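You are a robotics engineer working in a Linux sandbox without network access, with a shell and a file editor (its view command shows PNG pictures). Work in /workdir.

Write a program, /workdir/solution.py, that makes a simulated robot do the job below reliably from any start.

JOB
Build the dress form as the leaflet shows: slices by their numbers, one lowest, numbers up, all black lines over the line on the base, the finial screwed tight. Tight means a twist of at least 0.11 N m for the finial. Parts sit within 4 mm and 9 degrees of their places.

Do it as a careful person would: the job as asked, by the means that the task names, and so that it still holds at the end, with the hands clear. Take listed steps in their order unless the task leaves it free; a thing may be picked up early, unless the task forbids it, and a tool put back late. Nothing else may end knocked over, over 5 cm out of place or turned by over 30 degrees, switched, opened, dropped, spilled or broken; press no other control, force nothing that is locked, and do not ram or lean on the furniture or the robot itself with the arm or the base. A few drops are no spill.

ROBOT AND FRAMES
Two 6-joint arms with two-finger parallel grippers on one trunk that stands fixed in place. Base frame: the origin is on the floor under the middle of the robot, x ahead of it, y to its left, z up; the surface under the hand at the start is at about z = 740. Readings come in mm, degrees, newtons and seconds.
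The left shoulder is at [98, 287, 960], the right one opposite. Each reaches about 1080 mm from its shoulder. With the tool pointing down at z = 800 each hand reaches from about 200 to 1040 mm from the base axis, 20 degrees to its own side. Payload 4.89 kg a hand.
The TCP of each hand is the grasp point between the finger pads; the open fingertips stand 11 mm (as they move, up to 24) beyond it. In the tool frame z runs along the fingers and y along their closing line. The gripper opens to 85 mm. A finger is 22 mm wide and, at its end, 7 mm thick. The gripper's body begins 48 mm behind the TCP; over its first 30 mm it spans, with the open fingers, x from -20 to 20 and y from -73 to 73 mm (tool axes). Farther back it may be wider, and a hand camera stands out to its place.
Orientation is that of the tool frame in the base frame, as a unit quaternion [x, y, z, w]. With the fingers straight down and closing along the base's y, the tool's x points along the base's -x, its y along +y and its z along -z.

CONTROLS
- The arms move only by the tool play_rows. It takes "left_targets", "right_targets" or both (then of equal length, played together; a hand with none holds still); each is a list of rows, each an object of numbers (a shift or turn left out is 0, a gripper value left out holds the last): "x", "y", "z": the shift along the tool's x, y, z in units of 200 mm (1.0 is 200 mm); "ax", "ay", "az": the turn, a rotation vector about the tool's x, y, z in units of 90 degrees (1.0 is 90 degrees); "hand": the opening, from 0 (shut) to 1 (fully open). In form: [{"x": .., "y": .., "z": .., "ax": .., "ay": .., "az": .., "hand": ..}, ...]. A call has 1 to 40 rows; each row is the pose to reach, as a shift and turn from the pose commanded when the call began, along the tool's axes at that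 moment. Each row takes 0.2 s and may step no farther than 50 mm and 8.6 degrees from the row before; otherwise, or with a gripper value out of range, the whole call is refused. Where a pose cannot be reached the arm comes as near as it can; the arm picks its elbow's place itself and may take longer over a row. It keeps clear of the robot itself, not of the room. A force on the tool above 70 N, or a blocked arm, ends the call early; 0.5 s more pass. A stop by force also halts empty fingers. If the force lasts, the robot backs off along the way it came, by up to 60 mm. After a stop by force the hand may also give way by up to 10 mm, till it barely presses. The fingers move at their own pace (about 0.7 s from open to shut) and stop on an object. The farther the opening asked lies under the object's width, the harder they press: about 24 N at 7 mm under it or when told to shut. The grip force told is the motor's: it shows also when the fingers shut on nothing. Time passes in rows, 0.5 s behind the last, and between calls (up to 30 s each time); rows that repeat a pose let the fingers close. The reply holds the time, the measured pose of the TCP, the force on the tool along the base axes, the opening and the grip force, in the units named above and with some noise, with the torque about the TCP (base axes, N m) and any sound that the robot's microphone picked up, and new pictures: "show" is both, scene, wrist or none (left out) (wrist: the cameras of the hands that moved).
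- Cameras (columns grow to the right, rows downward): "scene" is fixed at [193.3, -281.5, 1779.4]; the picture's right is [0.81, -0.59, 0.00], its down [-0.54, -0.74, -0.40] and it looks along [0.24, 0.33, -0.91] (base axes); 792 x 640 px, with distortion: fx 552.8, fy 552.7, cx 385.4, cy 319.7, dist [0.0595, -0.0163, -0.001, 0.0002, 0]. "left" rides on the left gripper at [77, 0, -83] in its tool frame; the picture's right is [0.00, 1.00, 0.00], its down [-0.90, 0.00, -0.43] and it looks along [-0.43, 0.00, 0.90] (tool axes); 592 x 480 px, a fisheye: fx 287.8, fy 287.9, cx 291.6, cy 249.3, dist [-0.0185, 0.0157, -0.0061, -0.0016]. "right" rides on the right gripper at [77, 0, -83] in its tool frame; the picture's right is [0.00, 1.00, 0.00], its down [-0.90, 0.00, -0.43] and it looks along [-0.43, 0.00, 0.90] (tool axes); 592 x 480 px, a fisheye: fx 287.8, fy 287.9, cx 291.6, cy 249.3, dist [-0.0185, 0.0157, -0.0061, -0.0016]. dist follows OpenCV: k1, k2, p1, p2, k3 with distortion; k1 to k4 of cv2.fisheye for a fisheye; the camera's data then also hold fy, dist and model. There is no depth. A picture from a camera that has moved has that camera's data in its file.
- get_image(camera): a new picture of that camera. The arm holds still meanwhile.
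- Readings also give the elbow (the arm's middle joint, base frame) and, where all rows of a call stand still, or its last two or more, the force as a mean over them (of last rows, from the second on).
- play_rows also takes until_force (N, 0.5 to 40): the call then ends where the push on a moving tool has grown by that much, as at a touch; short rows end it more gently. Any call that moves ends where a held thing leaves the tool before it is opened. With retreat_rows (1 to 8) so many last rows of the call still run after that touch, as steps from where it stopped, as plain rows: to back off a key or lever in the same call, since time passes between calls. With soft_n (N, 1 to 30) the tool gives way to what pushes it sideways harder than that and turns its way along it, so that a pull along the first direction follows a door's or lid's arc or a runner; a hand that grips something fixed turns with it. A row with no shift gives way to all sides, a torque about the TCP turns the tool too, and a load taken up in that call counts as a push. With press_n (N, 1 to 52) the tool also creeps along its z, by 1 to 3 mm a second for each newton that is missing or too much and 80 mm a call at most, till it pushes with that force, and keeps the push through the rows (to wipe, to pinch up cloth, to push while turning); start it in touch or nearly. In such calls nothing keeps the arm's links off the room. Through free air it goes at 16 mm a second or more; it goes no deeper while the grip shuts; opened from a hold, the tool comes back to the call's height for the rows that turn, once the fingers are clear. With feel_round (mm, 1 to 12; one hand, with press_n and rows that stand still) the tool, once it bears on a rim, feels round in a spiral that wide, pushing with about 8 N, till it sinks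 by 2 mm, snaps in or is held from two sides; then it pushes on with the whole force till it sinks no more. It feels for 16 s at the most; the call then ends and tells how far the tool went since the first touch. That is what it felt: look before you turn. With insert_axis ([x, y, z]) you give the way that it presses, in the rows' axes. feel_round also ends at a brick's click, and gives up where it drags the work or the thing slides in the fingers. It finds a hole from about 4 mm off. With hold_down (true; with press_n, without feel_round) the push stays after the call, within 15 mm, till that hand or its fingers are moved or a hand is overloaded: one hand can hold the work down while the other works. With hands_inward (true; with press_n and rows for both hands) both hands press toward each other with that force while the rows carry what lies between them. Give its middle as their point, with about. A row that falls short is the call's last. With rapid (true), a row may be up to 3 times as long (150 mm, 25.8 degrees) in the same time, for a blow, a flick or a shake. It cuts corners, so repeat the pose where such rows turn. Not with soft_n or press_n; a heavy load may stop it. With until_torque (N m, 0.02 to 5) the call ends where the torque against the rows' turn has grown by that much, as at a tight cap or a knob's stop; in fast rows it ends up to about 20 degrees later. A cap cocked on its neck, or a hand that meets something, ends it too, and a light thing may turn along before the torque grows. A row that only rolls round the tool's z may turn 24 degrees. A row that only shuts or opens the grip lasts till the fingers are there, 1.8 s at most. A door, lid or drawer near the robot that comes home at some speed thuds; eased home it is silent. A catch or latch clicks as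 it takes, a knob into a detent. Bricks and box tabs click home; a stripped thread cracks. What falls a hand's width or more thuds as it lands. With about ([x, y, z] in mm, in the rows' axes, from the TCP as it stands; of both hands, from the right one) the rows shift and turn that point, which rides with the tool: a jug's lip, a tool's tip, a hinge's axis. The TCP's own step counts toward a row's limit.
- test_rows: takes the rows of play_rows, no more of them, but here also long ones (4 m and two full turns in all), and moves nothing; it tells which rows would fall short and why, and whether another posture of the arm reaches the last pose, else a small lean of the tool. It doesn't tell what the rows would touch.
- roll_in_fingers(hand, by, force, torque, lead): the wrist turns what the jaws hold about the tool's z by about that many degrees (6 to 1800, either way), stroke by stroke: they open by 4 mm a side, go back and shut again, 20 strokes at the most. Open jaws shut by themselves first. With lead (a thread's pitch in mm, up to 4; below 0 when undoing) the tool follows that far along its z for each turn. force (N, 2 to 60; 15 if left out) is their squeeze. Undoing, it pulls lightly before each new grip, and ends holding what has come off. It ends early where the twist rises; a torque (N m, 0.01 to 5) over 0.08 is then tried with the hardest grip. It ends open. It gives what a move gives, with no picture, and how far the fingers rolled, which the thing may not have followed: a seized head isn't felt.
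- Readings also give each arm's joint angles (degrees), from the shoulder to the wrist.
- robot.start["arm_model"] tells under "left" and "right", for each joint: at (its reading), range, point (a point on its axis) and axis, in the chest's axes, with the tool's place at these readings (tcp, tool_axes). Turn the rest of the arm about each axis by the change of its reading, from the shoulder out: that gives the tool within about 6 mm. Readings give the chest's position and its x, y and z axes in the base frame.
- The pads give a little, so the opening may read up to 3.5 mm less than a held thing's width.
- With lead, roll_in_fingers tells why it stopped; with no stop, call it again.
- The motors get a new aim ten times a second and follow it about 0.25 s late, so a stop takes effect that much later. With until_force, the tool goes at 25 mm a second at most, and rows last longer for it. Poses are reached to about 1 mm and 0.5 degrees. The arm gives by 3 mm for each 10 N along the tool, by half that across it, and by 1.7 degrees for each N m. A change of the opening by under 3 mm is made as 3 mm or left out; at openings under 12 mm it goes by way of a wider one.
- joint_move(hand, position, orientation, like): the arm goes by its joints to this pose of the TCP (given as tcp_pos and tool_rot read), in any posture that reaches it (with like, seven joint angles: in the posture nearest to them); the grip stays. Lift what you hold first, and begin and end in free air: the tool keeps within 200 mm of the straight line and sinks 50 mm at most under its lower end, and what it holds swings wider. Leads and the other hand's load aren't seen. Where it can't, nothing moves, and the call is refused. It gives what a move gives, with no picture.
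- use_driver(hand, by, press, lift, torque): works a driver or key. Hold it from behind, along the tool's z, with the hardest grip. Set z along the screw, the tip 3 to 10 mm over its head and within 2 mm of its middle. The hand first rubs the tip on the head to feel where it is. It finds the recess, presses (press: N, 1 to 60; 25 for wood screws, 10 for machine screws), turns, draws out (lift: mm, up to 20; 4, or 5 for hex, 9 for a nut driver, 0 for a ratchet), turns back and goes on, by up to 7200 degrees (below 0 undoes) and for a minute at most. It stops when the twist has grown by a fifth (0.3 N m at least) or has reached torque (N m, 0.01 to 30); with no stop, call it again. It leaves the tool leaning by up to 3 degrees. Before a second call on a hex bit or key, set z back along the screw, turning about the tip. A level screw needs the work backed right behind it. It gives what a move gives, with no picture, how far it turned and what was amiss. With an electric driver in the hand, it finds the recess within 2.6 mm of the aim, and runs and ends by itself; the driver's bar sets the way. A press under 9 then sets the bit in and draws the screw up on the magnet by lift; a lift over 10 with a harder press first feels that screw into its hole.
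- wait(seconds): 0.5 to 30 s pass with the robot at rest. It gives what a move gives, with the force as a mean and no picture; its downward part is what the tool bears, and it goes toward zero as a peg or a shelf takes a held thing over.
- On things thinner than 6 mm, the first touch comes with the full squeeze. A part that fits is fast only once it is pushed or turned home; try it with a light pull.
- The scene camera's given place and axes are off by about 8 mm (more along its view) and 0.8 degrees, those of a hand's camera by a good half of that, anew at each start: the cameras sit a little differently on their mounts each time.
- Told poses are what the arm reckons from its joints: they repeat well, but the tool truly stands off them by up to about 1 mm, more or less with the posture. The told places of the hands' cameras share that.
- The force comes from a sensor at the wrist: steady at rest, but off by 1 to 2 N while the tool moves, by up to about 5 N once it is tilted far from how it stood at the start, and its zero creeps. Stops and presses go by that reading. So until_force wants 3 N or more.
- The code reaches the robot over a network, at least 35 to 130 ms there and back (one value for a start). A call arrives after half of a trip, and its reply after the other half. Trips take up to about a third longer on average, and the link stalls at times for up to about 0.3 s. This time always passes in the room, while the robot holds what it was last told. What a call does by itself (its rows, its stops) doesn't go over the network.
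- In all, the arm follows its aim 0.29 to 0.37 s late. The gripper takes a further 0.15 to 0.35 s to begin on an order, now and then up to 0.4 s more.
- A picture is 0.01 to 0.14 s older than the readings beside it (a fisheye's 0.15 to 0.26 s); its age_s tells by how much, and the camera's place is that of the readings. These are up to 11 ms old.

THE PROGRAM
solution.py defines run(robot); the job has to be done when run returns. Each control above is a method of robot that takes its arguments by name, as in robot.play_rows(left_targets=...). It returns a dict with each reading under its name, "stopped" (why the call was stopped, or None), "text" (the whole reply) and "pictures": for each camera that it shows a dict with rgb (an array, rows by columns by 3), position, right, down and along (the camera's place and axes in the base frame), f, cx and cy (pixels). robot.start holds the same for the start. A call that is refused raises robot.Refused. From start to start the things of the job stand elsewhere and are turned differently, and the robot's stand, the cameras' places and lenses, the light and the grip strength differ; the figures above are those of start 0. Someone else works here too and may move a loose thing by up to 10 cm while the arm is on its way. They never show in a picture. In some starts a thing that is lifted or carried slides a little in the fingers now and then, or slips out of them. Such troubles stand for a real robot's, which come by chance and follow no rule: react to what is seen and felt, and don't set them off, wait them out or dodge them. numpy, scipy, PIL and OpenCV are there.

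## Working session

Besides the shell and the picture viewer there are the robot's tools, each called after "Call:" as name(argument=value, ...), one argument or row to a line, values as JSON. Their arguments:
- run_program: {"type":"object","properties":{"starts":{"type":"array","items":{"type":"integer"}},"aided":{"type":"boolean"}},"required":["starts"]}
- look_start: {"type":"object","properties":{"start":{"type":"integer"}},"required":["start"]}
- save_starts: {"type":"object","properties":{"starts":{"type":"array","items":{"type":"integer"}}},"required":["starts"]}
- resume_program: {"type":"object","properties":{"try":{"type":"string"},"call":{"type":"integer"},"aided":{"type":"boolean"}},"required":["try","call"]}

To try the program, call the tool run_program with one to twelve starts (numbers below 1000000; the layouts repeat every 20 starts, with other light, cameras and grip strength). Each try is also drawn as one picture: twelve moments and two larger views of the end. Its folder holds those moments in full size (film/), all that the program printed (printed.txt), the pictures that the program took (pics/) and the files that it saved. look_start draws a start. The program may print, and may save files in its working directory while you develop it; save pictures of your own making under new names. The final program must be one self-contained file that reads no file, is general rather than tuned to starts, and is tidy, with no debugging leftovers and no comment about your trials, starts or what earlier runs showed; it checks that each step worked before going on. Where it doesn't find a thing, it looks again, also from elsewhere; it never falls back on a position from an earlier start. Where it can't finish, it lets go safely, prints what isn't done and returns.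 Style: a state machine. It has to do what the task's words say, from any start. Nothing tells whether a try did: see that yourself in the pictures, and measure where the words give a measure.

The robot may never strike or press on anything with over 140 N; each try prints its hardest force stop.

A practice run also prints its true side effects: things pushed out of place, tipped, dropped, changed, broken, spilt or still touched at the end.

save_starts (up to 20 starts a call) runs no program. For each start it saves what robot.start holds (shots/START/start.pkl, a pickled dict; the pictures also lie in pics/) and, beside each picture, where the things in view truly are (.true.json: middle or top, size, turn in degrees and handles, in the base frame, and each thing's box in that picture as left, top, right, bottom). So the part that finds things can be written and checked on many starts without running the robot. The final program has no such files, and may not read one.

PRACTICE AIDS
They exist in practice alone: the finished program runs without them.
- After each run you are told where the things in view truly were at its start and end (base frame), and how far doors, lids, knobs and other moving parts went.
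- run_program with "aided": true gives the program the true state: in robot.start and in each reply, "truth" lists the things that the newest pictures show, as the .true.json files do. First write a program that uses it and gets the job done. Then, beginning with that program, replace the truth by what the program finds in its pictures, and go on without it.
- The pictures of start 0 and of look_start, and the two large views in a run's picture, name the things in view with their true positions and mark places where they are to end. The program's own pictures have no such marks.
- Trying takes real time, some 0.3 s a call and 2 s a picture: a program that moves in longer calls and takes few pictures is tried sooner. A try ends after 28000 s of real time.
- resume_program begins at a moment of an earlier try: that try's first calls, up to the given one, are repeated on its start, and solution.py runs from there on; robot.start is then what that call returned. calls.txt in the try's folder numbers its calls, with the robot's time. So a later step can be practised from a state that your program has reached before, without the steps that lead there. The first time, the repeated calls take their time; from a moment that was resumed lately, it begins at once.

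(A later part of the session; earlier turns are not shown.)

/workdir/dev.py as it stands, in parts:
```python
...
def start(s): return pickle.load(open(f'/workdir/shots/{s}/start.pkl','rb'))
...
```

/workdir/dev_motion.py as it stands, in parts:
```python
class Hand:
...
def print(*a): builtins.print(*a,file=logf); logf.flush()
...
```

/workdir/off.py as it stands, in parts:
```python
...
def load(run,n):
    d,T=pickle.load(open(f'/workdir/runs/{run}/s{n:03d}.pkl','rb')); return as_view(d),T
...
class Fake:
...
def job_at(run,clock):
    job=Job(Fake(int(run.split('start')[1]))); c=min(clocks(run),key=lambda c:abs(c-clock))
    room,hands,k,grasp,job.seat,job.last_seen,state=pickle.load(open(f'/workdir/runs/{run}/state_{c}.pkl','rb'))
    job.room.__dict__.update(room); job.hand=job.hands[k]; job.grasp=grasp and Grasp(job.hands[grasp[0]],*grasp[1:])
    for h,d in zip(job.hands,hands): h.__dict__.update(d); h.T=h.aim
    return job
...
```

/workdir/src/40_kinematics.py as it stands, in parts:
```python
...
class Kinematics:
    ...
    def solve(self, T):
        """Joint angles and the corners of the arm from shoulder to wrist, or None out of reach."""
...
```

```bash
cd /workdir && cat src/60_job.py
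```

```text
# ----------------------------------------------------------------------------- the job

SURVEY = [  # for the left hand: a spot measured from the base, the tool's direction and lean, the distance
    ((110, 130), 180, 0, 380), ((90, 310), 180, 10, 280), ((-20, 330), 230, 20, 270), ((-130, 330), 270, 5, 270),
    ((-130, 170), 240, 25, 270), ((-40, 220), 170, 25, 270), ((20, 190), 115, 15, 330), ((180, 60), 150, 0, 400)]
SIDE_VIEWS = [(180, 0), (120, 25), (240, 25), (60, 25), (300, 25), (90, 5), (270, 5), (0, 25), (180, 25)]
PATIENCE = 10  # how often a state may be entered for one part


class Job:
    """The state machine: each state is a method that returns the next one."""

    def __init__(self, robot):
        self.robot = robot
        self.hands = [Hand(robot, side) for side in ("left", "right")]
        self.room = Room(robot.start["pictures"]["scene"]["position"])
        self.planner = Planner(self.room, self.hands)
        self.hand = self.hands[0]  # the hand that is at work on the part
        self.grasp = self.seat = None  # how the part is taken, and how it is to be turned on the rod
        self.views, self.last_seen, self.visits = [], {}, Counter()

    @property
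    def name(self):
        """The part whose turn it is."""
        return next(iter(self.room.unbuilt()), None)

    def run(self):
        state = self.start
        state = dev_resume(self) or state  #DEV
        while state:
            self.visits[self.name, state] += 1
            if self.turn_of(state) > PATIENCE:
                state = self.give_up
            dev_state(self, state)  #DEV
            try:
                state = state()
            except (Trouble, self.robot.Refused) as trouble:
                note('TROUBLE', trouble)  #DEV
                state = self.recover

    def turn_of(self, state):
        return self.visits[self.name, state]

    # ---- getting about

    def way(self, hand, goal, opening):
        """A clear route for a hand, straight or else by way of its home; None if there is none."""
        outfit = (hand.width, [hand.part], hand.hold) if hand.part else (opening,)
        way = self.planner.route(hand, hand.aim, goal, *outfit)
        if way is None:
            legs = [self.planner.route(hand, A, B, *outfit) for A, B in ((hand.aim, hand.home), (hand.home, goal))]
            return legs[0] + legs[1] if all(legs) else None
        return way

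    def go(self, hand, goal, opening=FULL_OPENING):
        """Take a hand to a pose, with the other one parked; tells whether there was a clear route."""
        way = self.way(hand, goal, max(opening, hand.opening))
        if way is None:
            return False
        self.park(self.hands[hand is self.hands[0]])
        if not hand.part:
            hand.opening = opening
        hand.move(*way)
        return True

    def park(self, hand):
        if gap(hand.aim, hand.home)[0] > 5:
            way = self.way(hand, hand.home, hand.opening)
            if way is None:
                raise Trouble("no clear way home")
            hand.move(*way)

    def look_from(self, hand, T):
        """A list with one picture from this pose, or an empty one if the hand can't get there."""
        return [hand.look()] if self.planner.clearance(hand, T, FULL_OPENING) > 15 and self.go(hand, T) else []

    def look_around(self, spot, distance, count):
        """Pictures of a spot from several sides, taken with an empty hand."""
        views = []
        for hand in sorted(self.hands, key=lambda hand: np.linalg.norm(hand.aim[:3, 3] - spot)):
            for toward, lean in SIDE_VIEWS:
                if len(views) < count and not hand.part:
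                    views += self.look_from(hand, viewpoint(spot, toward, lean, distance))
        return views

    def sweep(self, hand, shift):
        """Pictures of a hand's half of the table, each from as near its viewpoint as the room allows."""
        views, side = [], -hand.arm.mirror[1]
        for (x, y), toward, lean, distance in SURVEY:
            spot, toward = self.room.base[:3, 3] + (x + shift, side * (y + shift), 0), side * (toward + shift)
            ways = ((toward, lean, distance), (toward, 0, distance), (180, 0, distance), (180, 0, distance + 80))
            views += next(filter(None, (self.look_from(hand, viewpoint(spot, *way)) for way in ways)), [])
        return views

    def place_base(self, views):
        """Note where the base stands and how it is turned; tells whether the pictures show both."""
        base = find_base(views, self.room.table)
        if base is None:
            return False
        line, contrast = find_line(base, best_views(views, base[:3, 3], 8))
        self.room.base = pose(base[:3, 3], turn(UP, line + 90))
        note('base', vec(self.room.base), round(contrast, 2))  #DEV
        return contrast > 0.08

    def forget(self, name):
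        if name in self.room.loose:
            self.last_seen[name] = self.room.loose.pop(name)[:3, 3]

    # ---- states: getting to know the table

    def start(self):
        for hand in self.hands:
            hand.move(shifted(hand.aim, max(0, 1120 - hand.aim[2, 3]) * UP), hand.home)
        return self.find_room

    def find_room(self):
        """From high up, find the base and the wall."""
        room, ahead = self.room, 120 * ((self.turn_of(self.find_room) - 1) % 5)
        views = []
        for hand in self.hands:
            if ahead:
                self.go(hand, shifted(hand.home, (ahead, 0, -80)))
            views.append(hand.look())
        room.base = find_base(views, room.table)
        if room.base is None:
            return self.find_room
        room.wall = find_wall(views, room.base)
        note('base', room.base[:3, 3], 'wall', room.wall)  #DEV
        return self.survey

    def survey(self):
        """Look over the table with both hands: calibrate their cameras and find everything on it."""
        room, self.views = self.room, []
        for hand in self.hands:
            views = self.sweep(hand, 15.0 * ((self.turn_of(self.survey) - 1) % 4))
            grid = level_grid(room.base[:3, 3] + (0, -220 * hand.arm.mirror[1], MAT_HEIGHT), (270, 330), 1.0)
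            hand.mount, agreeing = find_mount(views, grid)
            note('mount', hand.side, len(views), vec(hand.mount), agreeing)  #DEV
            if agreeing < 60:
                return self.survey
            for view in views:
                view.T = view.told @ hand.mount
            self.views += views
        if not self.place_base(self.views):
            return self.find_room
        room.mats, room.leaflet = find_mats(self.views, room.base), find_leaflet(self.views, room.base)
        note('mats', *[vec(m) for m in room.mats], 'leaflet', room.leaflet is not None and vec(room.leaflet))  #DEV
        if len(room.mats) < 2 or room.leaflet is None:
            return self.survey
        room.loose = find_parts(room.unbuilt(), self.views, room, room.base[:3, 3], (280, 560))
        note('missing', room.missing()); keep_room(self)  #DEV
        return self.search if room.missing() else self.plan

    def search(self):
        """Look for the parts whose places aren't known: round where they were, then all over the table."""
        room = self.room

        def look_near(spot, distance, half):
            views = self.look_around(np.append(spot[:2], room.table + MAT_HEIGHT), distance, 3)
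            if views:
                room.loose.update(find_parts(room.missing(), views, room, spot, half))
                self.views = views + self.views[:30]

        for name in room.missing():
            if name in self.last_seen and name not in room.loose:
                look_near(self.last_seen.pop(name), 270, 170)
        if room.missing():
            shift = 15.0 * (self.turn_of(self.search) % 4 - 1)
            self.views = [view for hand in self.hands for view in self.sweep(hand, shift)]
            room.loose = find_parts(room.unbuilt(), self.views, room, room.base[:3, 3], (300, 600))
        if self.name not in room.loose:
            spots = Plan(self.views, room.base[:3, 3] + 15 * UP, (300, 600)).small_things()
            for spot in [spot for spot in spots if room.holds(spot) and not covered(spot, room.things())][:6]:
                if self.name not in room.loose:
                    look_near(spot, 190, 70)
        note('still missing', room.missing()); keep_room(self)  #DEV
        return self.plan if self.name in room.loose else self.inspect

    # ---- states: taking a part

    def plan(self):
        """Choose a hand and a grasp for the part whose turn it is."""
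        if self.name not in self.room.loose:
            return self.search
        self.grasp = self.planner.best_grasp(self.name, self.room.loose[self.name])
        if self.grasp is None:
            self.forget(self.name)
            return self.search
        self.hand = self.grasp.hand
        g, T = self.grasp, self.room.loose[self.name]; note('grasp', g.hand.side, vec(T), 'tool az', round(azimuth((T @ inverse(g.hold))[:, 0])), 'lean', round(180 - tilt(T @ inverse(g.hold))), 'direct' if g.rest is None else f'restage {tilt(g.rest):.0f}', round(g.opening))  #DEV
        return self.approach

    def approach(self):
        """Hover over the part and see that it and its neighbours still lie as they did."""
        name, hand, room = self.name, self.hand, self.room
        shape, before = SHAPES[name], room.loose[name]
        if not self.go(hand, shifted(before @ inverse(self.grasp.hold), HOVER * UP), self.grasp.opening):
            self.park(hand)
            return self.plan
        view = hand.look()
        T, quality = refit(name, before, [view], room, (6, 3, 2, 1, 1))
        if not is_level(T) and gap(T @ pose(shape.middle), before @ pose(shape.middle))[0] < 3:
            T = refit(name, T, [view] * 2 + best_views(self.views, T[:3, 3], 3), room, (2, 1, 1))[0]
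        note('seen', vec(inverse(before) @ T), round(quality, 2), is_level(T)); snap(name + ' pre', view, [(shape, T)], T)  #DEV
        moved = [other for other in room.loose if other != name and has_gone(other, view, room)]
        if quality < 0.25 or (is_slice(name) and tilt(T) < 60 and not shows_number(name, T, view)):
            moved.append(name)
        else:
            room.loose[name] = T
        for other in moved:
            note('moved', other)  #DEV
            self.forget(other)
        if moved:
            return self.search
        suits = is_level(T) if self.grasp.rest is None else gap(T, before)[1] < 12
        return self.grip if suits and self.planner.pick_room(hand, name, T, self.grasp.hold)[0] > 1 else self.plan

    def grip(self):
        """Come down round the part, take it and lift it."""
        name, hand = self.name, self.hand
        tool = self.room.loose[name] @ inverse(self.grasp.hold)
        over = shifted(tool, HOVER * UP)
        if max(gap(hand.aim, over)) > 2.5:
            hand.move(over)
        self.forget(name)
        if not hand.feel(tool, 4) and hand.shut(grip_span(name)[0], is_slice(name)):
            hand.part, hand.hold = name, self.grasp.hold
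            hand.move(over)
            return self.align if self.grasp.rest is None else self.set_down
        hand.set_opening(self.grasp.opening)
        hand.move(over)
        return self.search

    def see_hold(self, view):
        """Find the held part in a picture and note how it sits between the fingers; tells whether it is there."""
        hand, name = self.hand, self.name
        shape, T = SHAPES[name], hand.T @ hand.hold
        if is_slice(name):
            shape = shape.squeezed(np.clip(hand.width / (grip_span(name)[0] + 0.3), 0.8, 1))
        axes = np.column_stack([np.cross(hand.T[:3, 1], T[:3, 2]), hand.T[:3, 1], T[:3, 2]])
        options = dict(pivot=grip_span(name)[1], axes=axes)
        seen, quality = fit(shape, T, [view], (3, 2, 1, 1), (2, 1, 0.3, 0.1, 0.15, 1.5), **options)
        needed = quality + 0.08
        for slip in ((0, 0, 0), (-6, 0, 0), (6, 0, 0), (0, 0, -6)):
            other, better = fit(shape, shifted(T, axes @ slip), [view], (6, 4, 2, 1, 1), (6, 1, 6, 3, 12, 8), **options)
            if better > max(needed, quality):
                seen, quality = other, better
        note('hold', vec(inverse(pose(T[:3, 3], axes)) @ seen @ pose(rotation=T[:3, :3].T @ axes)), round(quality, 2), round(needed - 0.08, 2)); snap(name + ' held', view, [(shape, seen)], seen)  #DEV
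        if quality > 0.2:
            hand.hold = inverse(hand.T) @ seen
        return quality > 0.2

    def set_down(self):
        """Put the held part on a free spot, to take it anew from there."""
        name, hand, room = self.name, self.hand, self.room
        shape, rest = SHAPES[name], np.eye(3) if self.grasp.rest is None else self.grasp.rest
        goal = (self.planner.place_for(hand, name, hand.hold, rest, hand.aim)
                or self.planner.place_for(hand, name, hand.hold, rest, hand.aim, onward=False))
        if goal is None or not self.go(hand, goal[1]):
            raise Trouble("no place for the part")
        self.see_hold(hand.look())
        hand.move(shifted(hand.aim, (15 - room.height_over(shape, hand.aim @ hand.hold)) * UP))
        hand.feel(shifted(hand.aim, (-2 - room.height_over(shape, hand.aim @ hand.hold)) * UP), 3, 1.5)
        T = hand.T @ hand.hold
        hand.let_go(grip_span(name)[0] + 16)
        hand.move(shifted(hand.aim, (HOVER + shape.radius * (tilt(T) > 30)) * UP))
        room.loose[name] = levelled(shape, T, room)
        if tilt(T) > 25:
            self.forget(name)
        return self.plan

    # ---- states: putting a part on the rod

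    def on_rod(self, height):
        """The tool pose at which the held part is on the rod's line at this height."""
        return self.room.base @ pose(height * UP) @ self.seat @ inverse(self.hand.hold)

    def height(self):
        """How high the held part's lower end is over the table."""
        return (inverse(self.room.base) @ self.hand.T @ self.hand.hold)[2, 3]

    def at_height(self, height):
        return shifted(self.hand.aim, (height - self.height()) * UP)

    def see_rod(self, view):
        """Find the rod's end in a picture and correct the base's place by it; tells whether it is there."""
        room, rod = self.room, rod_end(max(225, self.room.next_seat() + 2))
        axes = turn(UP, azimuth(room.base[:3, 3] - view.eye))
        options = dict(spread=(0.3, 4, 0.01, 0.001, 0.001, 0.01), pivot=(ROD_TOP - 5) * UP, axes=axes)
        fits = {ahead: fit(rod, shifted(room.base, ahead * axes[:, 0]), [view], (4, 2, 1, 1), **options)
                for ahead in (-4.5, -3, -1.5, 0, 1.5, 3, 4.5)}
        base, quality = fits[max(fits, key=lambda ahead: fits[ahead][1] - 0.012 * abs(ahead))]
        note('rod', axes.T @ (base - room.base)[:3, 3], np.array([f[1] for f in fits.values()])); snap(self.name + ' rod', view, [(rod, base)], base @ pose(260 * UP))  #DEV
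        if quality > 0.2:
            room.base = pose((*base[:2, 3], room.table), room.base[:3, :3])
        return quality > 0.2

    def align(self):
        """Beside the rod's end, see where it and the held part are."""
        name, hand = self.name, self.hand
        goal = self.planner.seat_for(hand, name, hand.hold, hand.aim)
        if goal is None or not self.go(hand, goal[1]):
            return self.set_down
        self.seat, view = goal[0], hand.look()
        if not self.see_hold(view) or tilt(hand.T @ hand.hold) > 4:
            return self.set_down
        view.hide(apply(hand.T @ hand.hold, SHAPES[name].wall.reshape(-1, 3)))
        if not self.see_rod(view):
            return self.find_form
        if self.planner.threading_room(hand, name, hand.hold, self.seat) < 3:
            return self.set_down
        hand.move(self.on_rod(ROD_TOP + 10), self.on_rod(ROD_TOP + 2), pace=0.5)
        note('rel', vec(inverse(self.seat) @ inverse(self.room.base) @ hand.T @ hand.hold))  #DEV
        return self.screw if name == "finial" else self.thread

    def find_form(self):
        """The rod isn't where it was: find the base anew with the other hand."""
        self.hand.move(shifted(self.hand.aim, 70 * UP))
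        for distance in (560, 380):
            self.place_base(self.look_around(self.room.base[:3, 3], distance, 4))
        return self.align

    def thread(self):
        """Bring the part's hole over the stud and down past the rod's shoulder."""
        hand, past = self.hand, max(self.room.next_seat() + 4, ROD_SHOULDER - 18)
        for height, force, stride in ((ROD_TOP - 4, 3, 1), (past, 6, 2)):
            if self.height() > height + 1 and hand.feel(self.at_height(height), force, stride):
                note('BLOCKED at', round(self.height(), 1))  #DEV
                hand.feel_for_hole()
                note('felt to', vec(inverse(self.seat) @ inverse(self.room.base) @ hand.T @ hand.hold))  #DEV
                if self.height() > height + (2 if height == past else -1):
                    hand.move(self.at_height(ROD_TOP + 10), pace=0.3)
                    return self.align if self.turn_of(self.thread) % 2 else self.set_down
        return self.lower

    def lower(self):
        """Guide the part down the rod until it sits."""
        hand, seat = self.hand, self.room.next_seat()
        for _ in range(3):
            if self.height() > seat + 14 and hand.feel(self.at_height(seat + 10), 7):
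                note('CAUGHT at', round(self.height(), 1))  #DEV
                hand.feel_for_hole()
        hand.feel(self.at_height(seat - 2), 4, 1.5)
        note('seated at', round(self.height() - seat, 1))  #DEV
        if self.height() > seat + 14:
            hand.move(self.at_height(ROD_TOP + 10), pace=0.3)
            return self.set_down
        return self.release

    def is_seated(self, views):
        """Whether the pictures show the part on top of those before it; if so, it is noted as built."""
        name, room = self.name, self.room
        seat = np.eye(4) if self.seat is None or is_slice(name) else self.seat
        place, spread = pose(room.next_seat() * UP) @ seat, (2, 2, 0.3, 0.3, 0.3, 2)
        T, quality = fit(SHAPES[name], room.base @ place, views, (4, 3, 2, 1, 1), spread)
        rivals = [fit(SHAPES[top], room.base @ room.built[top], views, (4, 3, 2, 1, 1), spread)[1]
                  for top in list(room.built)[-1:]]
        note('built', vec(inverse(room.base @ place) @ T), round(quality, 2), np.array(rivals)); snap(name + ' built', views[0], [(SHAPES[name], T)], T)  #DEV
        if quality < max(rivals + [0.26]):
            return False
        room.base = shifted(room.base, 0.6 * (T - room.base)[:3, 3] * (1, 1, 0))
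        room.built[name], self.seat = place, None
        return True

    def release(self):
        """Let go, draw back, and see that the part sits where it belongs."""
        hand = self.hand
        hand.let_go(grip_span(self.name)[0] + 14)
        hand.move(hand.aim @ pose(-70 * UP))
        return self.plan if self.is_seated([hand.look()]) else self.inspect

    def inspect(self):
        """Look from several sides whether the part is on the rod."""
        views = self.look_around(apply(self.room.base, self.room.next_seat() * UP), 300, 3)
        if views and self.is_seated(views):
            return self.plan
        self.last_seen.setdefault(self.name, self.room.base[:3, 3])
        return self.search

    def screw(self):
        hand = self.hand
        dev_state(self, self.screw, True)  #DEV
        hand.feel(self.at_height(ROD_TOP - 8), 3, 1)
        note('finial at', self.height())  #DEV
        hand.call([hand.aim], press_n=5, feel_round=2)
        note('finial at', self.height(), hand.reply['text'][:300])  #DEV
        for _ in range(4):
            hand.read(self.robot.roll_in_fingers(hand=hand.side, by=1800, force=20, torque=0.16, lead=1.0))
            note(self.height(), hand.reply['stopped'], hand.reply['text']); snap('screw', hand.look(), [], hand.T @ hand.hold)  #DEV
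            if hand.reply["stopped"]:
                break
        hand.aim = hand.T
        hand.let_go(50)
        hand.move(shifted(hand.aim, 60 * UP))
        self.room.built["finial"] = pose(self.room.next_seat() * UP)
        return self.finish

    # ---- states: the end, and trouble

    def recover(self):
        """After a move that went wrong: get clear, and go on from what is now in the hand."""
        hand, room = self.hand, self.room
        hand.call([hand.aim] * 2)
        if not room.mats:
            return self.start
        if hand.part and hand.squeeze > 0.8:
            by_rod = np.linalg.norm((hand.T @ hand.hold - room.base)[:2, 3]) < 10
            hand.move(shifted(hand.aim, max(20, (ROD_TOP + 15 - self.height()) * by_rod) * UP), pace=0.3)
            return self.set_down
        lost = hand.part
        if lost:
            self.last_seen[lost] = hand.T[:3, 3]
            hand.let_go(grip_span(lost)[0] + 14)
        for each in self.hands:
            if gap(each.aim, each.home)[0] > 5:
                each.move(each.aim @ pose(-70 * UP), pace=0.5)
        if lost and np.linalg.norm((hand.T - room.base)[:2, 3]) < 110:
            return self.inspect
        return self.plan if self.name else self.finish

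    def finish(self):
        for hand in self.hands:
            self.park(hand)
        print("The dress form is built.")

    def give_up(self):
        """Put down what is held, clear the hands and tell what is left to do."""
        for step in [self.set_down] * bool(self.hand.part) + [partial(self.park, hand) for hand in self.hands]:
            with suppress(Trouble, self.robot.Refused):
                step()
        print("Not done:", ", ".join(self.room.unbuilt()))


def run(robot):
    Job(robot).run()
```

```bash
cd /workdir && cat head_dev.py dev_tail.py mk.sh off.py; cat exp.py | head -60
```

```text
from collections import Counter, namedtuple
from contextlib import suppress
from functools import cached_property, lru_cache, partial
from itertools import chain, combinations, islice, product

import cv2
import numpy as np
from scipy.spatial.distance import cdist
from scipy.spatial.transform import Rotation

import pickle, time  #DEV
import os
np.set_printoptions(precision=2, suppress=True, linewidth=200)
_log = open('log.txt', 'w'); _n = [0]; _t0 = time.time()
def note(*a):
    print(*a, file=_log); _log.flush()
def vec(T): return np.concatenate([T[:3, 3], Rotation.from_matrix(T[:3, :3]).as_rotvec(degrees=True)])
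def snap(tag, v, things, T, mm=45, size=300):
    c = apply(T, (0, 0, 6)); uv = v.project(c); k = size / 2 / (mm / np.linalg.norm(c - v.eye) * v.focal[0])
    rgb = v.rgb[:, :, ::-1].copy(); rgb[v.hidden > 0, 2] = np.maximum(rgb[v.hidden > 0, 2], 70)
    im = cv2.warpAffine(rgb, np.array([[k, 0, size / 2 - uv[0] * k], [0, k, size / 2 - uv[1] * k]]), (size, size), flags=cv2.INTER_CUBIC)
    im = (255 * (im / 255.) ** 0.7).astype(np.uint8)
    for sh, P in things:
        for p in (v.project(apply(P, sh.edges(apply(inverse(P), v.eye))[0])) - uv) * k + size / 2:
            cv2.circle(im, (int(p[0] * 16), int(p[1] * 16)), 12, (0, 255, 0), -1, cv2.LINE_AA, 4)
    _n[0] += 1; cv2.imwrite(f"s{_n[0]:03d}_{tag.replace(' ', '_')}.jpg", im)
    pickle.dump(({k: x for k, x in v.__dict__.items() if k != 'tones'}, T), open(f"s{_n[0]:03d}.pkl", 'wb'))
    note('   snap', _n[0])
def keep_room(job):
    _n[0] += 1
    pickle.dump((job.room.__dict__, [h.mount for h in job.hands], [{k: x for k, x in v.__dict__.items() if k != 'tones'} for v in job.views[:18]]), open(f'room{_n[0]:03d}.pkl', 'wb'))
RESUME = None
def dev_state(job, state, keep=False):
    clock = max(h.reply['clock'] for h in job.hands)
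    if not keep: note(f"== {job.name} {state.__name__} {clock} cpu {time.process_time():.0f}")
    if keep or state.__name__ == 'plan':
        hands = [{k: getattr(h, k) for k in ('mount', 'aim', 'opening', 'part', 'hold')} for h in job.hands]
        grasp = job.grasp and (job.hands.index(job.grasp.hand), *job.grasp[1:])
        pickle.dump((job.room.__dict__, hands, job.hands.index(job.hand), grasp, job.seat, job.last_seen, state.__name__), open(f"state_{clock}.pkl", 'wb'))
def dev_resume(job):
    if RESUME:
        clock = job.robot.start['clock']; import glob
        f = min(glob.glob(f'/workdir/runs/{RESUME}/state_*.pkl'), key=lambda f: abs(float(f.split('state_')[1][:-4]) - clock)); note('resume', f, clock)
        room, hands, k, grasp, job.seat, job.last_seen, state = pickle.load(open(f, 'rb'))
        job.room.__dict__.update(room); job.hand = job.hands[k]; job.grasp = grasp and Grasp(job.hands[grasp[0]], *grasp[1:])
        for h, d in zip(job.hands, hands): h.__dict__.update(d)
        return getattr(job, state)
#!/bin/sh
# dev build: ./mk.sh [extra.py]
cat head_dev.py src/*.py dev_tail.py $1 > solution.py; python3 -m py_compile solution.py
import os; os.environ['OMP_NUM_THREADS']='1'
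import glob
exec(open('/workdir/head_dev.py').read())
for _f in sorted(glob.glob('/workdir/src/*.py')): exec(compile(open(_f).read(),_f,'exec'))
from dev import loadpic, truth, mont
import dev
np.set_printoptions(precision=2,suppress=True,linewidth=180)
DEBUG=False
def note(*a):
    if DEBUG: print(*a)
def snap(*a,**k): pass
def keep_room(*a): pass
def vec(T): return np.concatenate([T[:3,3],Rotation.from_matrix(T[:3,:3]).as_rotvec(degrees=True)])
def as_view(d):
    v=View.__new__(View); v.__dict__.update(d); return v
def load(run,n):
    d,T=pickle.load(open(f'/workdir/runs/{run}/s{n:03d}.pkl','rb')); return as_view(d),T
def snaps(run,pat): return [(int(os.path.basename(f)[1:4]),os.path.basename(f)[5:-4]) for f in sorted(glob.glob(f'/workdir/runs/{run}/s???_{pat}.jpg'))]
class Fake:
    class Refused(Exception): pass
    def __init__(s,n): s.start=dev.start(n%20)
    def test_rows(s,**k): return {'text':'','stopped':None}
def clocks(run): return sorted(float(f.split('state_')[1][:-4]) for f in glob.glob(f'/workdir/runs/{run}/state_*.pkl'))
def job_at(run,clock):
    job=Job(Fake(int(run.split('start')[1]))); c=min(clocks(run),key=lambda c:abs(c-clock))
    room,hands,k,grasp,job.seat,job.last_seen,state=pickle.load(open(f'/workdir/runs/{run}/state_{c}.pkl','rb'))
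    job.room.__dict__.update(room); job.hand=job.hands[k]; job.grasp=grasp and Grasp(job.hands[grasp[0]],*grasp[1:])
    for h,d in zip(job.hands,hands): h.__dict__.update(d); h.T=h.aim
    return job
def room_at(run,n=None):
    f=sorted(glob.glob(f'/workdir/runs/{run}/room*.pkl'))[0] if n is None else f'/workdir/runs/{run}/room{n:03d}.pkl'
    d,m,vs=pickle.load(open(f,'rb')); r=Room([0,0,2000]); r.__dict__.update(d); return r,[as_view(v) for v in vs]
def overlay(v,things,c,mm=30,size=300):
    c=np.array(c,float); uv=v.project(c); d=np.linalg.norm(c-v.eye); h=mm/d*v.focal[0]; k=size/2/h
    M=np.array([[k,0,size/2-uv[0]*k],[0,k,size/2-uv[1]*k]])
    rgb=v.rgb[:,:,::-1].copy(); rgb[v.hidden>0,2]=np.maximum(rgb[v.hidden>0,2],90)
    im=cv2.warpAffine(rgb,M,(size,size),flags=cv2.INTER_CUBIC)
    im=(255*(im/255.)**0.7).astype(np.uint8)
    for sh,T in things:
        P=apply(T,sh.edges(apply(inverse(T),v.eye))[0])
        for p in (v.project(P)-uv)*k+size/2: cv2.circle(im,(int(p[0]*16),int(p[1]*16)),12,(0,255,0),-1,cv2.LINE_AA,4)
    return im
def grid(ims,cols,out='/workdir/tmp/a.png'):
    ims=list(ims); h,w=ims[0].shape[:2]; ims+= [np.zeros_like(ims[0])]*(-len(ims)%cols)
    cv2.imwrite(out,np.vstack([np.hstack(ims[i:i+cols]) for i in range(0,len(ims),cols)]))
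def label(im,t): cv2.putText(im,str(t),(3,14),cv2.FONT_HERSHEY_SIMPLEX,0.45,(0,0,255),1,cv2.LINE_AA); return im

def run(robot):
    job=Job(robot); job.start(); room=job.room; L,R=job.hands
    import json
    st=pickle.load(open('/workdir/runs/011_start1/room001.pkl','rb')); room.__dict__.update(st[0]); L.mount,R.mount=st[1]
    room.loose['ball']=pose((394.8,-305,748))
    # 1. format of test_rows
    for T in (pose((500,-200,900),tool_axes(180,0)), pose((245,-525,842),tool_axes(0,25)), pose((1500,0,900),tool_axes(180,0))):
        t=time.time(); r=robot.test_rows(right_targets=[R.row(R.arm.between(R.aim,T,k/3)) for k in (1,2,3)])
        note('TEST',round(time.time()-t,2),{k:v for k,v in r.items() if k not in('pictures',)})
    # 2. sizes
    for name in ('neck','cap','finial'):
        T=room.loose[name]; hand=L if T[1,3]>-90 else R
        job.go(hand,viewpoint(T[:3,3],180,0,200)); r=robot.get_image(camera=hand.side)
        note('TRUTH',name,vec(T),[t for t in r['truth'] if 'slice' not in t['name']] if isinstance(r['truth'],list) else r['truth'])
    # 3. closing strategies on slice 5
    name='slice 5'; w=grip_span(name)[0]
    for seq in ([1,-2,-5],[2.5,-0.5,-3.5],[1.5,-14],[1.5,-14,-8,-5],[0.5,-2.5,-5.5,-8.5],[1.5,-9]):
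        T=room.loose[name]; g=job.planner.best_grasp(name,T); hand=g.hand
        job.go(hand,shifted(T@inverse(g.hold),HOVER*UP),g.opening)
        T,q=refit(name,T,[hand.look()],room,(6,3,2,1,1)); room.loose[name]=T; note('SEQ',seq,vec(T),q)
        hand.feel(T@inverse(g.hold),4)
        for d in seq: hand.set_opening(w+d)
        for k in range(3): hand.call([hand.aim]*2)
        hand.set_opening(g.opening); hand.move(shifted(hand.aim,HOVER*UP))
    # 4. oracle against the model
    for h in job.hands: job.park(h)
    rng=np.random.default_rng(0); out=[]; t=time.time()
    while len(out)<260 and time.time()-t<400:
        hand=job.hands[len(out)%2]
        T=pose((rng.uniform(215,380),rng.uniform(-560,450),rng.choice([772,772,820,900])),tool_axes(rng.uniform(0,360),rng.choice([0,25,55,55])))
        if job.planner.links(hand,T) is None: continue
        mid=pose((520,-250*hand.arm.mirror[1],1100),tool_axes(180,0)); over=shifted(T,(120,0,0))
        if job.planner.links(hand,over) is None: continue
        poses=[mid]+[hand.arm.between(mid,over,k/6) for k in range(1,7)]+[hand.arm.between(over,T,k/12) for k in range(1,13)]
        if any(job.planner.links(hand,P) is None for P in poses): continue
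        r=robot.test_rows(**{hand.side+'_targets':[hand.row(P) for P in poses]}); out.append((hand.side,poses,r['text']))
    note('oracle',len(out),time.time()-t); pickle.dump(out,open('oracle.pkl','wb'))
```

```bash
cd /workdir && cat > t30.py <<'E'
from off import *
s=dev.start(0)
for side in ('left','right'):
    m=s['arm_model'][side]
    for k in m: print(side,k,np.array(m[k]).tolist())
    h=Hand(Fake(0),side); print(h.arm.solve(h.T)[0], s[side+'_joint angles'], h.arm.limits.tolist())
E
python3 t30.py; cat t21.py; ls runs; ls runs/012*
```

```text
left at [-16.0, 10.78, 0.0, 96.14, 106.9, 90.0, -15.99]
left range [[-170.0, 170.0], [-95.0, 112.0], [0.0, 0.0], [2.0, 164.0], [-66.0, 273.0], [-170.0, 170.0], [-175.0, 175.0]]
left point [[60.0, 420.0, 0.0], [98.0, 287.3, 0.0], [98.0, 287.3, 0.0], [138.4, 435.2, 417.5], [498.9, 538.6, 303.4], [533.9, 416.5, 303.4], [630.0, 444.0, 203.4]]
left axis [[0.0, 0.0, -1.0], [-0.2756, 0.9613, 0.0], [0.0, 0.0, 0.0], [-0.2756, 0.9613, 0.0], [0.2756, -0.9613, 0.0], [0.9613, 0.2756, -0.0003], [0.0003, 0.0001, 1.0]]
left slides [False, False, False, False, False, False, False]
left tcp [629.9, 444.0, 61.3]
left tool_axes [[-1.0, -0.0002, 0.0003], [-0.0002, 1.0, -0.0001], [-0.0003, -0.0001, -1.0]]
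[-15.98  10.79  96.16 106.96  90.   -15.98] [-16.0, 10.8, 0.0, 96.1, 106.9, 90.0, -16.0] [[-170.0, 170.0], [-95.0, 112.0], [2.0, 164.0], [-66.0, 273.0], [-170.0, 170.0], [-175.0, 175.0]]
right at [12.59, 12.57, 0.0, 86.76, 99.33, 90.01, 12.54]
right range [[-170.0, 170.0], [-95.0, 112.0], [0.0, 0.0], [2.0, 164.0], [-66.0, 273.0], [-170.0, 170.0], [-175.0, 175.0]]
right point [[60.0, -420.0, 0.0], [29.9, -285.3, 0.0], [29.9, -285.3, 0.0], [148.7, -393.0, 414.8], [526.2, -308.7, 351.3], [498.5, -184.7, 351.3], [596.2, -162.9, 251.3]]
right axis [[0.0, 0.0, 1.0], [-0.218, 0.9759, 0.0], [0.0, 0.0, 0.0], [-0.218, 0.9759, 0.0], [0.218, -0.9759, 0.0], [-0.9759, -0.218, -0.0002], [0.0002, -0.0001, -1.0]]
right slides [False, False, False, False, False, False, False]
right tcp [596.2, -162.9, 109.3]
right tool_axes [[-1.0, -0.001, -0.0002], [-0.001, 1.0, -0.0001], [0.0002, -0.0001, -1.0]]
[12.59 12.56 86.77 99.32 90.   12.48] [12.6, 12.6, 0.0, 86.8, 99.3, 90.0, 12.5] [[-170.0, 170.0], [-95.0, 112.0], [2.0, 164.0], [-66.0, 273.0], [-170.0, 170.0], [-175.0, 175.0]]
from off import *
from t18 import terms
import re
job=job_at('011_start1',60); P=job.planner; job.room.loose={}
D=pickle.load(open('runs/012_start1/oracle.pkl','rb'))
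ok=[];bad=[]
for side,poses,text in D:
    hand=job.hands[side=='right']
    tt=np.array([terms(P,hand,T,85)[0] for T in poses])
    if 'every row' in text: ok.append(tt.min(0)[[3,4,5,6]])
    else:
        k=int(re.search(r'\(row (\d+)',text)[1])-1
        bad.append((side,k,tt[max(k-1,0)][[3,4,5,6]],tt[k][[3,4,5,6]],poses[k][:3,3].round(),round(azimuth(poses[k][:,0])),round(180-tilt(poses[k])),terms(P,hand,poses[k],85)[1],text.split('(row')[1][4:60]))
ok=np.array(ok); print(len(ok),len(bad)); print(np.sort(ok,0)[:14].T)
for b in bad[:70]: print(*b)
002_start3
003_start0
004_start0
004_start1
004_start10
004_start11
004_start14
004_start15
004_start16
004_start2
004_start3
004_start4
004_start7
004_start8
005_start0
005_start20
006_start0
007_start0
008_start0
009_start0
009_start1
009_start11
009_start15
010_start1
011_start1
011_start10
011_start12
011_start13
011_start17
011_start18
011_start19
011_start5
011_start6
011_start9
012_start1
calls.txt
film
film.png
log.txt
oracle.pkl
pics
printed.txt
solution.py
```

```bash
cd /workdir && cat t18.py t20.py seq.py
```

```text
from off import *
def terms(P,hand,T,opening,without=()):
    sol=hand.arm.solve(T)
    if sol is None: return 'unreach'
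    if hand.arm.slack(sol[0])<4: return 'slack',sol[0]
    _,centres,radii=P.links(hand,T); room=P.room
    gripper=apply(T,np.concatenate(gripper_pieces(round(opening))))
    low=(gripper[:,2]-MAT_HEIGHT*(room.off_mats(gripper)<2)).min()-room.table
    points=np.concatenate([centres,gripper]); radii=np.concatenate([radii,np.zeros(len(gripper))])
    others=P.parked[P.hands[0] is hand]; outer,outer_radii=points[14::4],radii[14::4]
    own=np.concatenate([centres[:10],np.linspace(centres[0]-250*UP,centres[0],4)])
    return np.round([low,room.clearance(points,radii,without),(centres[:,2]-radii[:len(centres)]).min()-748,(np.maximum(points[:,0]-175,points[:,2]-790)-radii)[7:].min(),(cdist(points[:len(centres)],others).min(1)-radii[:len(centres)]).min()-90,(cdist(outer,others).min(1)-outer_radii).min()-90,(cdist(outer[1:],own).min(1)-outer_radii[1:]).min()-70]),sol[0].round()
if __name__=='__main__':
    job=job_at('011_start5',738.6); r=job.room; name='slice 7';T=r.loose[name];P=job.planner
    for hand in job.hands:
      for d in (0,180):
        for lean in (-30,0,30,55):
            hold=hold_for(name,tool_axes(d,lean),-UP,4.5); tool=T@inverse(hold)
            print(hand.side,d,lean,terms(P,hand,tool,60,[name]))
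    m=dev.start(5)['arm_model']['left']; print({k:np.round(v,2).tolist() for k,v in m.items()}); print(job.hands[0].arm.__dict__); print(job.hands[0].arm.solve(job.hands[0].home))
from off import *
ims=[]
for f in sorted(glob.glob('runs/*/room001.pkl')):
    run=f.split('/')[1]; r,vs=room_at(run,1)
    plan=Plan(vs,r.base[:3,3]+(-60,0,8),(260,580),2.0)
    im=np.clip(np.exp(plan.tones)-12,0,255).astype(np.uint8)[:,:,::-1].copy()
    for M in r.mats:
        c=apply(M,np.array([[1,1,0],[1,-1,0],[-1,-1,0],[-1,1,0]])*MAT_HALF)
        p=((c-plan.grid[0,0])[:,[1,0]]/2).astype(np.int32); cv2.polylines(im,[p],True,(0,255,0),1)
    print(run,r.base[:2,3],[ (vec(M)-[*r.base[:3,3],0,0,0])[[0,1,5]] for M in r.mats],round(r.wall-r.base[1,3]),vec(r.leaflet)-[*r.base[:3,3],0,0,0])
    ims.append(label(im[::-1,::-1].copy(),run))
grid(ims,3)
import sys,re
# compact state sequence of a run: seq.py run [from part]
AB=dict(plan='',approach='a',grip='g',align='A',thread='T',lower='L',release='R',set_down='SD',search='SEARCH',inspect='INSP',recover='RECOV',find_form='FORM')
for run in sys.argv[1:]:
    out=[];last=None
    for l in open(f'/workdir/runs/{run}/log.txt'):
        if l.startswith('=='):
            m=re.match(r'== (.*) (\w+) ([\d.]+) cpu',l); n,s=m[1].replace('slice ',''),m[2]
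            if n!=last: out.append(f'| {n}:'); last=n
            out.append(AB.get(s,s))
        elif l.startswith('BLOCKED'): out.append('b'+l.split()[-1][:3])
        elif l.startswith('CAUGHT'): out.append('c'+l.split()[-1][:3])
        elif l.startswith('TROUBLE'): out.append('!'+('left' if 'left the tool' in l else l[8:30].strip())+'!')
        elif l.startswith('moved'): out.append('mv('+l[6:].strip().replace('slice ','')+')')
    s=' '.join(x for x in out if x).replace('a g A T L R','ok').replace('a g SD','re').replace('a g A T b269 L R','okb').replace('a g A T b268 L R','okb').replace('a g A T b270 L R','okb')
    print(run,s,'\n')
```

```bash
cd /workdir && cat > t31.py <<'E'
from off import *
import re
job=job_at('011_start1',60); P=job.planner; job.room.loose={}
D=pickle.load(open('runs/012_start1/oracle.pkl','rb'))
n=0
for side,poses,text in D:
    hand=job.hands[side=='right']
    if 'joint 6' in text:
        J=np.array([hand.arm.solve(T)[0] for T in poses])
        print(side,text[:260]); print(J[:,5].round()); print(J[:,4].round()); n+=1
        if n>5: break
print(Counter(re.sub(r'[-\d.]+','',t.split('(row')[1])[:70] if '(row' in t else t[:30] for _,_,t in D))
E
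python3 t31.py; head -c 1500 runs/011_start1/calls.txt
```

```text
left left hand would fall short: row 7, 8, 9, 10, 11, 12, 13, 14, 15, 16, 17, 18, 19 (row 7: joint 6 at its end (1 is at the shoulder); short by 11.0 mm and 37.0 degrees; another posture of the arm reaches the last pose)
[   4.  -18.  -40.  -62.  -87. -114. -143. -142. -141. -140. -140. -139. -138. -137. -135. -134. -133. -132. -131.]
[ 90.  91.  95. 102. 111. 121. 131. 131. 132. 132. 133. 133. 134. 134. 135. 136. 136. 137. 137.]
left left hand would fall short: row 7, 8, 9, 10, 11, 12, 13, 14, 15, 16, 17, 18, 19 (row 7: joint 6 at its end (1 is at the shoulder); short by 13.0 mm and 31.0 degrees; no clear posture reaches the last pose from here)
[   4.  -16.  -38.  -61.  -88. -118. -152. -151. -151. -150. -150. -149. -148. -148. -147. -146. -146. -145. -144.]
[ 90.  89.  92.  98. 106. 115. 124. 124. 125. 125. 126. 126. 127. 127. 128. 128. 129. 129. 130.]
left left hand would fall short: row 7, 8, 9, 10, 11, 12, 13, 14, 15, 16, 17, 18, 19 (row 7: joint 6 at its end (1 is at the shoulder); short by 9.0 mm and 38.0 degrees; another posture of the arm reaches the last pose)
[   4.  -20.  -44.  -68.  -92. -117. -143. -142. -142. -141. -140. -139. -139. -138. -137. -136. -135. -134. -133.]
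[ 90.  91.  92.  95.  98. 102. 106. 106. 106. 106. 107. 107. 107. 107. 108. 108. 108. 108. 109.]
left left hand would fall short: row 7, 8, 9, 10, 11, 12, 13, 14, 15, 16, 17, 18, 19 (row 7: joint 6 at its end (1 is at the shoulder); short by 11.0 mm and 27.0 degrees; another posture of the arm reaches the last pose)
[   4.  -19.  -43.  -69.  -96. -125. -156. -155. -155. -154. -154. -153. -152. -152. -151. -151. -150. -149. -149.]
[ 90.  89.  89.  91.  94.  97. 101. 101. 101. 101. 102. 102. 102. 102. 103. 103. 103. 103. 104.]
right right hand would fall short: row 7, 8, 9, 10, 11, 12, 13, 14, 15, 16, 17, 18, 19 (row 7: joint 6 at its end (1 is at the shoulder); short by 4.0 mm and 14.0 degrees; another posture of the arm reaches the last pose)
[   4.  -25.  -53.  -81. -109. -138. -169. -168. -168. -167. -166. -165. -165. -164. -163. -162. -161. -160. -160.]
[ 90.  87.  87.  88.  92.  98. 105. 106. 107. 108. 109. 110. 111. 112. 113. 114. 115. 116. 117.]
left left hand would fall short: row 7, 8, 9, 10, 11, 12, 13, 14, 15, 16, 17, 18, 19 (row 7: joint 6 at its end (1 is at the shoulder); short by 8.0 mm and 30.0 degrees; no clear posture reaches the last pose from here; it does with the tool turned by [8.0, -1.0, 1
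[   4.  -19.  -43.  -67.  -93. -121. -151. -150. -149. -149. -148. -147. -146. -145. -144. -143. -142. -141. -140.]
[ 90.  90.  94.  99. 107. 116. 125. 125. 126. 127. 127. 128. 128. 129. 130. 130. 131. 132. 132.]
Counter({'every row is in reach': 211, ' : joint  at its end ( is at the shoulder); short by  mm and  degrees;': 21, ' : the arm would meet the other arm; short by  mm and  degrees; no cle': 15, " : the arm would meet the robot's body; short by  mm and  degrees; no ": 13})
1 3.8 s play_rows
2 6.7 s play_rows
3 6.8 s get_image
4 6.8 s get_image
5 10.7 s play_rows
6 10.8 s get_image
7 13.1 s play_rows
8 13.2 s get_image
9 16.0 s play_rows
10 16.0 s get_image
11 18.6 s play_rows
12 18.6 s get_image
13 21.0 s play_rows
14 21.1 s get_image
15 24.4 s play_rows
16 24.5 s get_image
17 27.4 s play_rows
18 27.5 s get_image
19 31.7 s play_rows
20 31.8 s get_image
21 37.4 s play_rows
22 40.3 s play_rows
23 40.4 s get_image
24 42.7 s play_rows
25 42.8 s get_image
26 45.5 s play_rows
27 45.6 s get_image
28 48.1 s play_rows
29 48.2 s get_image
30 50.6 s play_rows
31 50.6 s get_image
32 54.0 s play_rows
33 54.0 s get_image
34 57.0 s play_rows
35 57.1 s get_image
36 61.3 s play_rows
37 61.3 s get_image
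38 78.5 s play_rows
39 82.2 s play_rows
40 82.2 s get_image
41 84.2 s play_rows
42 84.3 s get_image
43 87.5 s play_rows
44 87.6 s get_image
45 92.3 s play_rows
46 92.4 s get_image
47 97.3 s play_rows
48 97.4 s get_image
49 99.7 s play_rows
50 99.8 s get_image
51 102.6 s play_rows
52 102.6 s get_image
53 105.2 s play_rows
54 105.3 s get_image
55 107.6 s play_rows
56 107.7 s get_image
57 111.1 s play_rows
58 111.1 s get_image
59 114.1 s play_rows
60 114.1 s get_image
61 116.7 s play_rows
62 116.8 s get_image
63 120.8 s play_rows
64 123.7 s play_rows
65 123.8 s get_image
66 126.2 s play_rows
67 126.2 s get_image
68 129.0 s play_rows
69 129.1 s get_image
70 131.6 s play_rows
71 131.7 s get_image
72 134.1 s play_rows
73 134.1 s get_image
74 137.5 s play_rows
75 137.5 
```

```bash
cd /workdir && for s in 10 12 13; do echo "#### $s"; sed -n '/== finial screw/,$p' runs/011_start$s/log.txt | cut -c1-420 | grep -v "^left\|^right\|^chest\|^$" | head -40; cat runs/011_start$s/printed.txt | cut -c1-600 | tail -5; done
```

```text
#### 10
== finial screw 1469.2 cpu 76
r 10 {'until_force': 3} [ 570.52 -118.37 1040.4 ] err [ 0.18  0.37  0.   -0.15  0.    0.08] F [ 0.1 -0.7  0.5] w 25.6 24.2 t 1470.3 stopped in row 3 (right hand): the force on the tool changed by as much as was asked; the  
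finial at 270.5022737883091
r 1 {'press_n': 5, 'feel_round': 2} [ 569.9 -118.2 1040.1] err [ 0.    0.    0.    0.1  -0.22 -1.06] F [-0.68 -0.7   3.9 ] w 25.6 24.4 t 1487.5  the right tool went since the first touch: [-0.6, -0.3, 0.0]
finial at 270.21453638540396 clock: 1487.5
270.4767927500897 None clock: 1553.5
fingers rolled: 950.0
strokes: 6
   snap 126
271.7794815262718 None clock: 1618.5
fingers rolled: 890.0
strokes: 6
   snap 127
268.0988112688042 the grip shut on nothing clock: 1676.0
fingers rolled: 361.0
strokes: 4
stopped: the grip shut on nothing
   snap 128
r 1  [ 575.8 -112.9 1038.1] err [-0.3  -0.6   0.   -0.   -0.    0.11] F [-0.41  0.32 -1.01] w 49.6 0.1 t 1677.5  
r 5  [ 575.8 -112.9 1098.1] err [-0.1   0.5   0.1  -0.   -0.    0.11] F [-1.6  0.3 -1. ] w 49.6 0.1 t 1679.2  
== None finish 1679.2 cpu 77
r 11  [ 340. -320. 1220.] err [ 0.1   0.3   0.7  -0.11  0.    0.  ] F [-0.4  0.7 -1.2] w 49.6 0.1 t 1682.2  
The dress form is built.
#### 12
== finial screw 992.4 cpu 53
r 10 {'until_force': 3} [ 530.78  -76.77 1040.9 ] err [ 0.12 -0.73  0.    0.04  0.09 -0.15] F [ 1.2 -1.7 -0.3] w 25.6 20.2 t 993.5 stopped in row 3 (right hand): the force on the tool changed by as much as was asked; the  
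finial at 270.9697525116021
r 1 {'press_n': 5, 'feel_round': 2} [ 531.6  -77.8 1040.5] err [ 0.    0.    0.    0.11  0.18 -0.73] F [-0.45 -1.87  4.48] w 25.6 20.2 t 1010.8  the right tool went since the first touch: [0.3, -0.8, -0.4]
finial at 270.5659502415438 clock: 1010.8
266.99931299073825 None clock: 1079.0
fingers rolled: 1140.0
strokes: 7
   snap 90
265.2006282004279 None clock: 1144.2
fingers rolled: 900.0
strokes: 6
   snap 91
264.5082159552537 the twist at the wrist rose to the torque asked for clock: 1169.9
fingers rolled: 104.0
strokes: 3
stopped: the twist at the wrist rose to the torque asked for
   snap 92
r 1  [ 531.8  -79.1 1034.5] err [0. 0. 0. 0. 0. 0.] F [-0.43 -0.68 -0.58] w 50.4 0.1 t 1171.2  
r 5  [ 531.8  -79.1 1094.5] err [ 0.1  0.  -0.2  0.   0.   0. ] F [-0.3 -0.5 -0.9] w 50.4 0.0 t 1173.0  
== None finish 1173.0 cpu 54
r 11  [ 340. -320. 1220.] err [-0.1   0.5  -0.2  -0.23  0.   -0.11] F [-0.2 -0.2 -0.8] w 50.4 0.0 t 1175.9  
The dress form is built.
#### 13
== finial screw 1322.4 cpu 57
r 10 {'until_force': 3} [ 675.86  -20.64 1040.9 ] err [ 0.04 -0.26  0.   -0.08 -0.01 -0.  ] F [-0.6 -0.1  1. ] w 25.5 17.8 t 1323.9 stopped in row 5 (right hand): the force on the tool changed by as much as was asked; the  
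finial at 268.52621356468313
r 1 {'press_n': 5, 'feel_round': 2} [ 675.2  -22.2 1040.9] err [ 0.    0.    0.    0.29 -0.19 -0.57] F [-0.38 -0.07  5.26] w 25.5 18.7 t 1341.2  the right tool went since the first touch: [-0.6, -1.3, 0.1]
finial at 268.5334910948364 clock: 1341.2
266.5487106613668 None clock: 1405.0
fingers rolled: 910.0
strokes: 6
   snap 124
264.9367193279556 None clock: 1469.4
fingers rolled: 900.0
strokes: 6
   snap 125
264.41840020743797 the twist at the wrist rose to the torque asked for clock: 1507.0
fingers rolled: 303.0
strokes: 4
stopped: the twist at the wrist rose to the torque asked for
   snap 126
r 1  [ 676.5  -21.  1036.8] err [0. 0. 0. 0. 0. 0.] F [-0.69  0.39  0.27] w 50.3 0.0 t 1508.3  
r 5  [ 676.5  -21.  1096.8] err [0.1 0.  0.5 0.  0.  0. ] F [-0.6  0.1  0.3] w 50.3 0.2 t 1510.1  
== None finish 1510.1 cpu 59
r 14  [ 340. -320. 1220.] err [-0.9   0.8  -0.5  -0.11 -0.11 -0.11] F [ 0.1  0.5 -0.1] w 50.3 0.1 t 1513.7  
The dress form is built.
```

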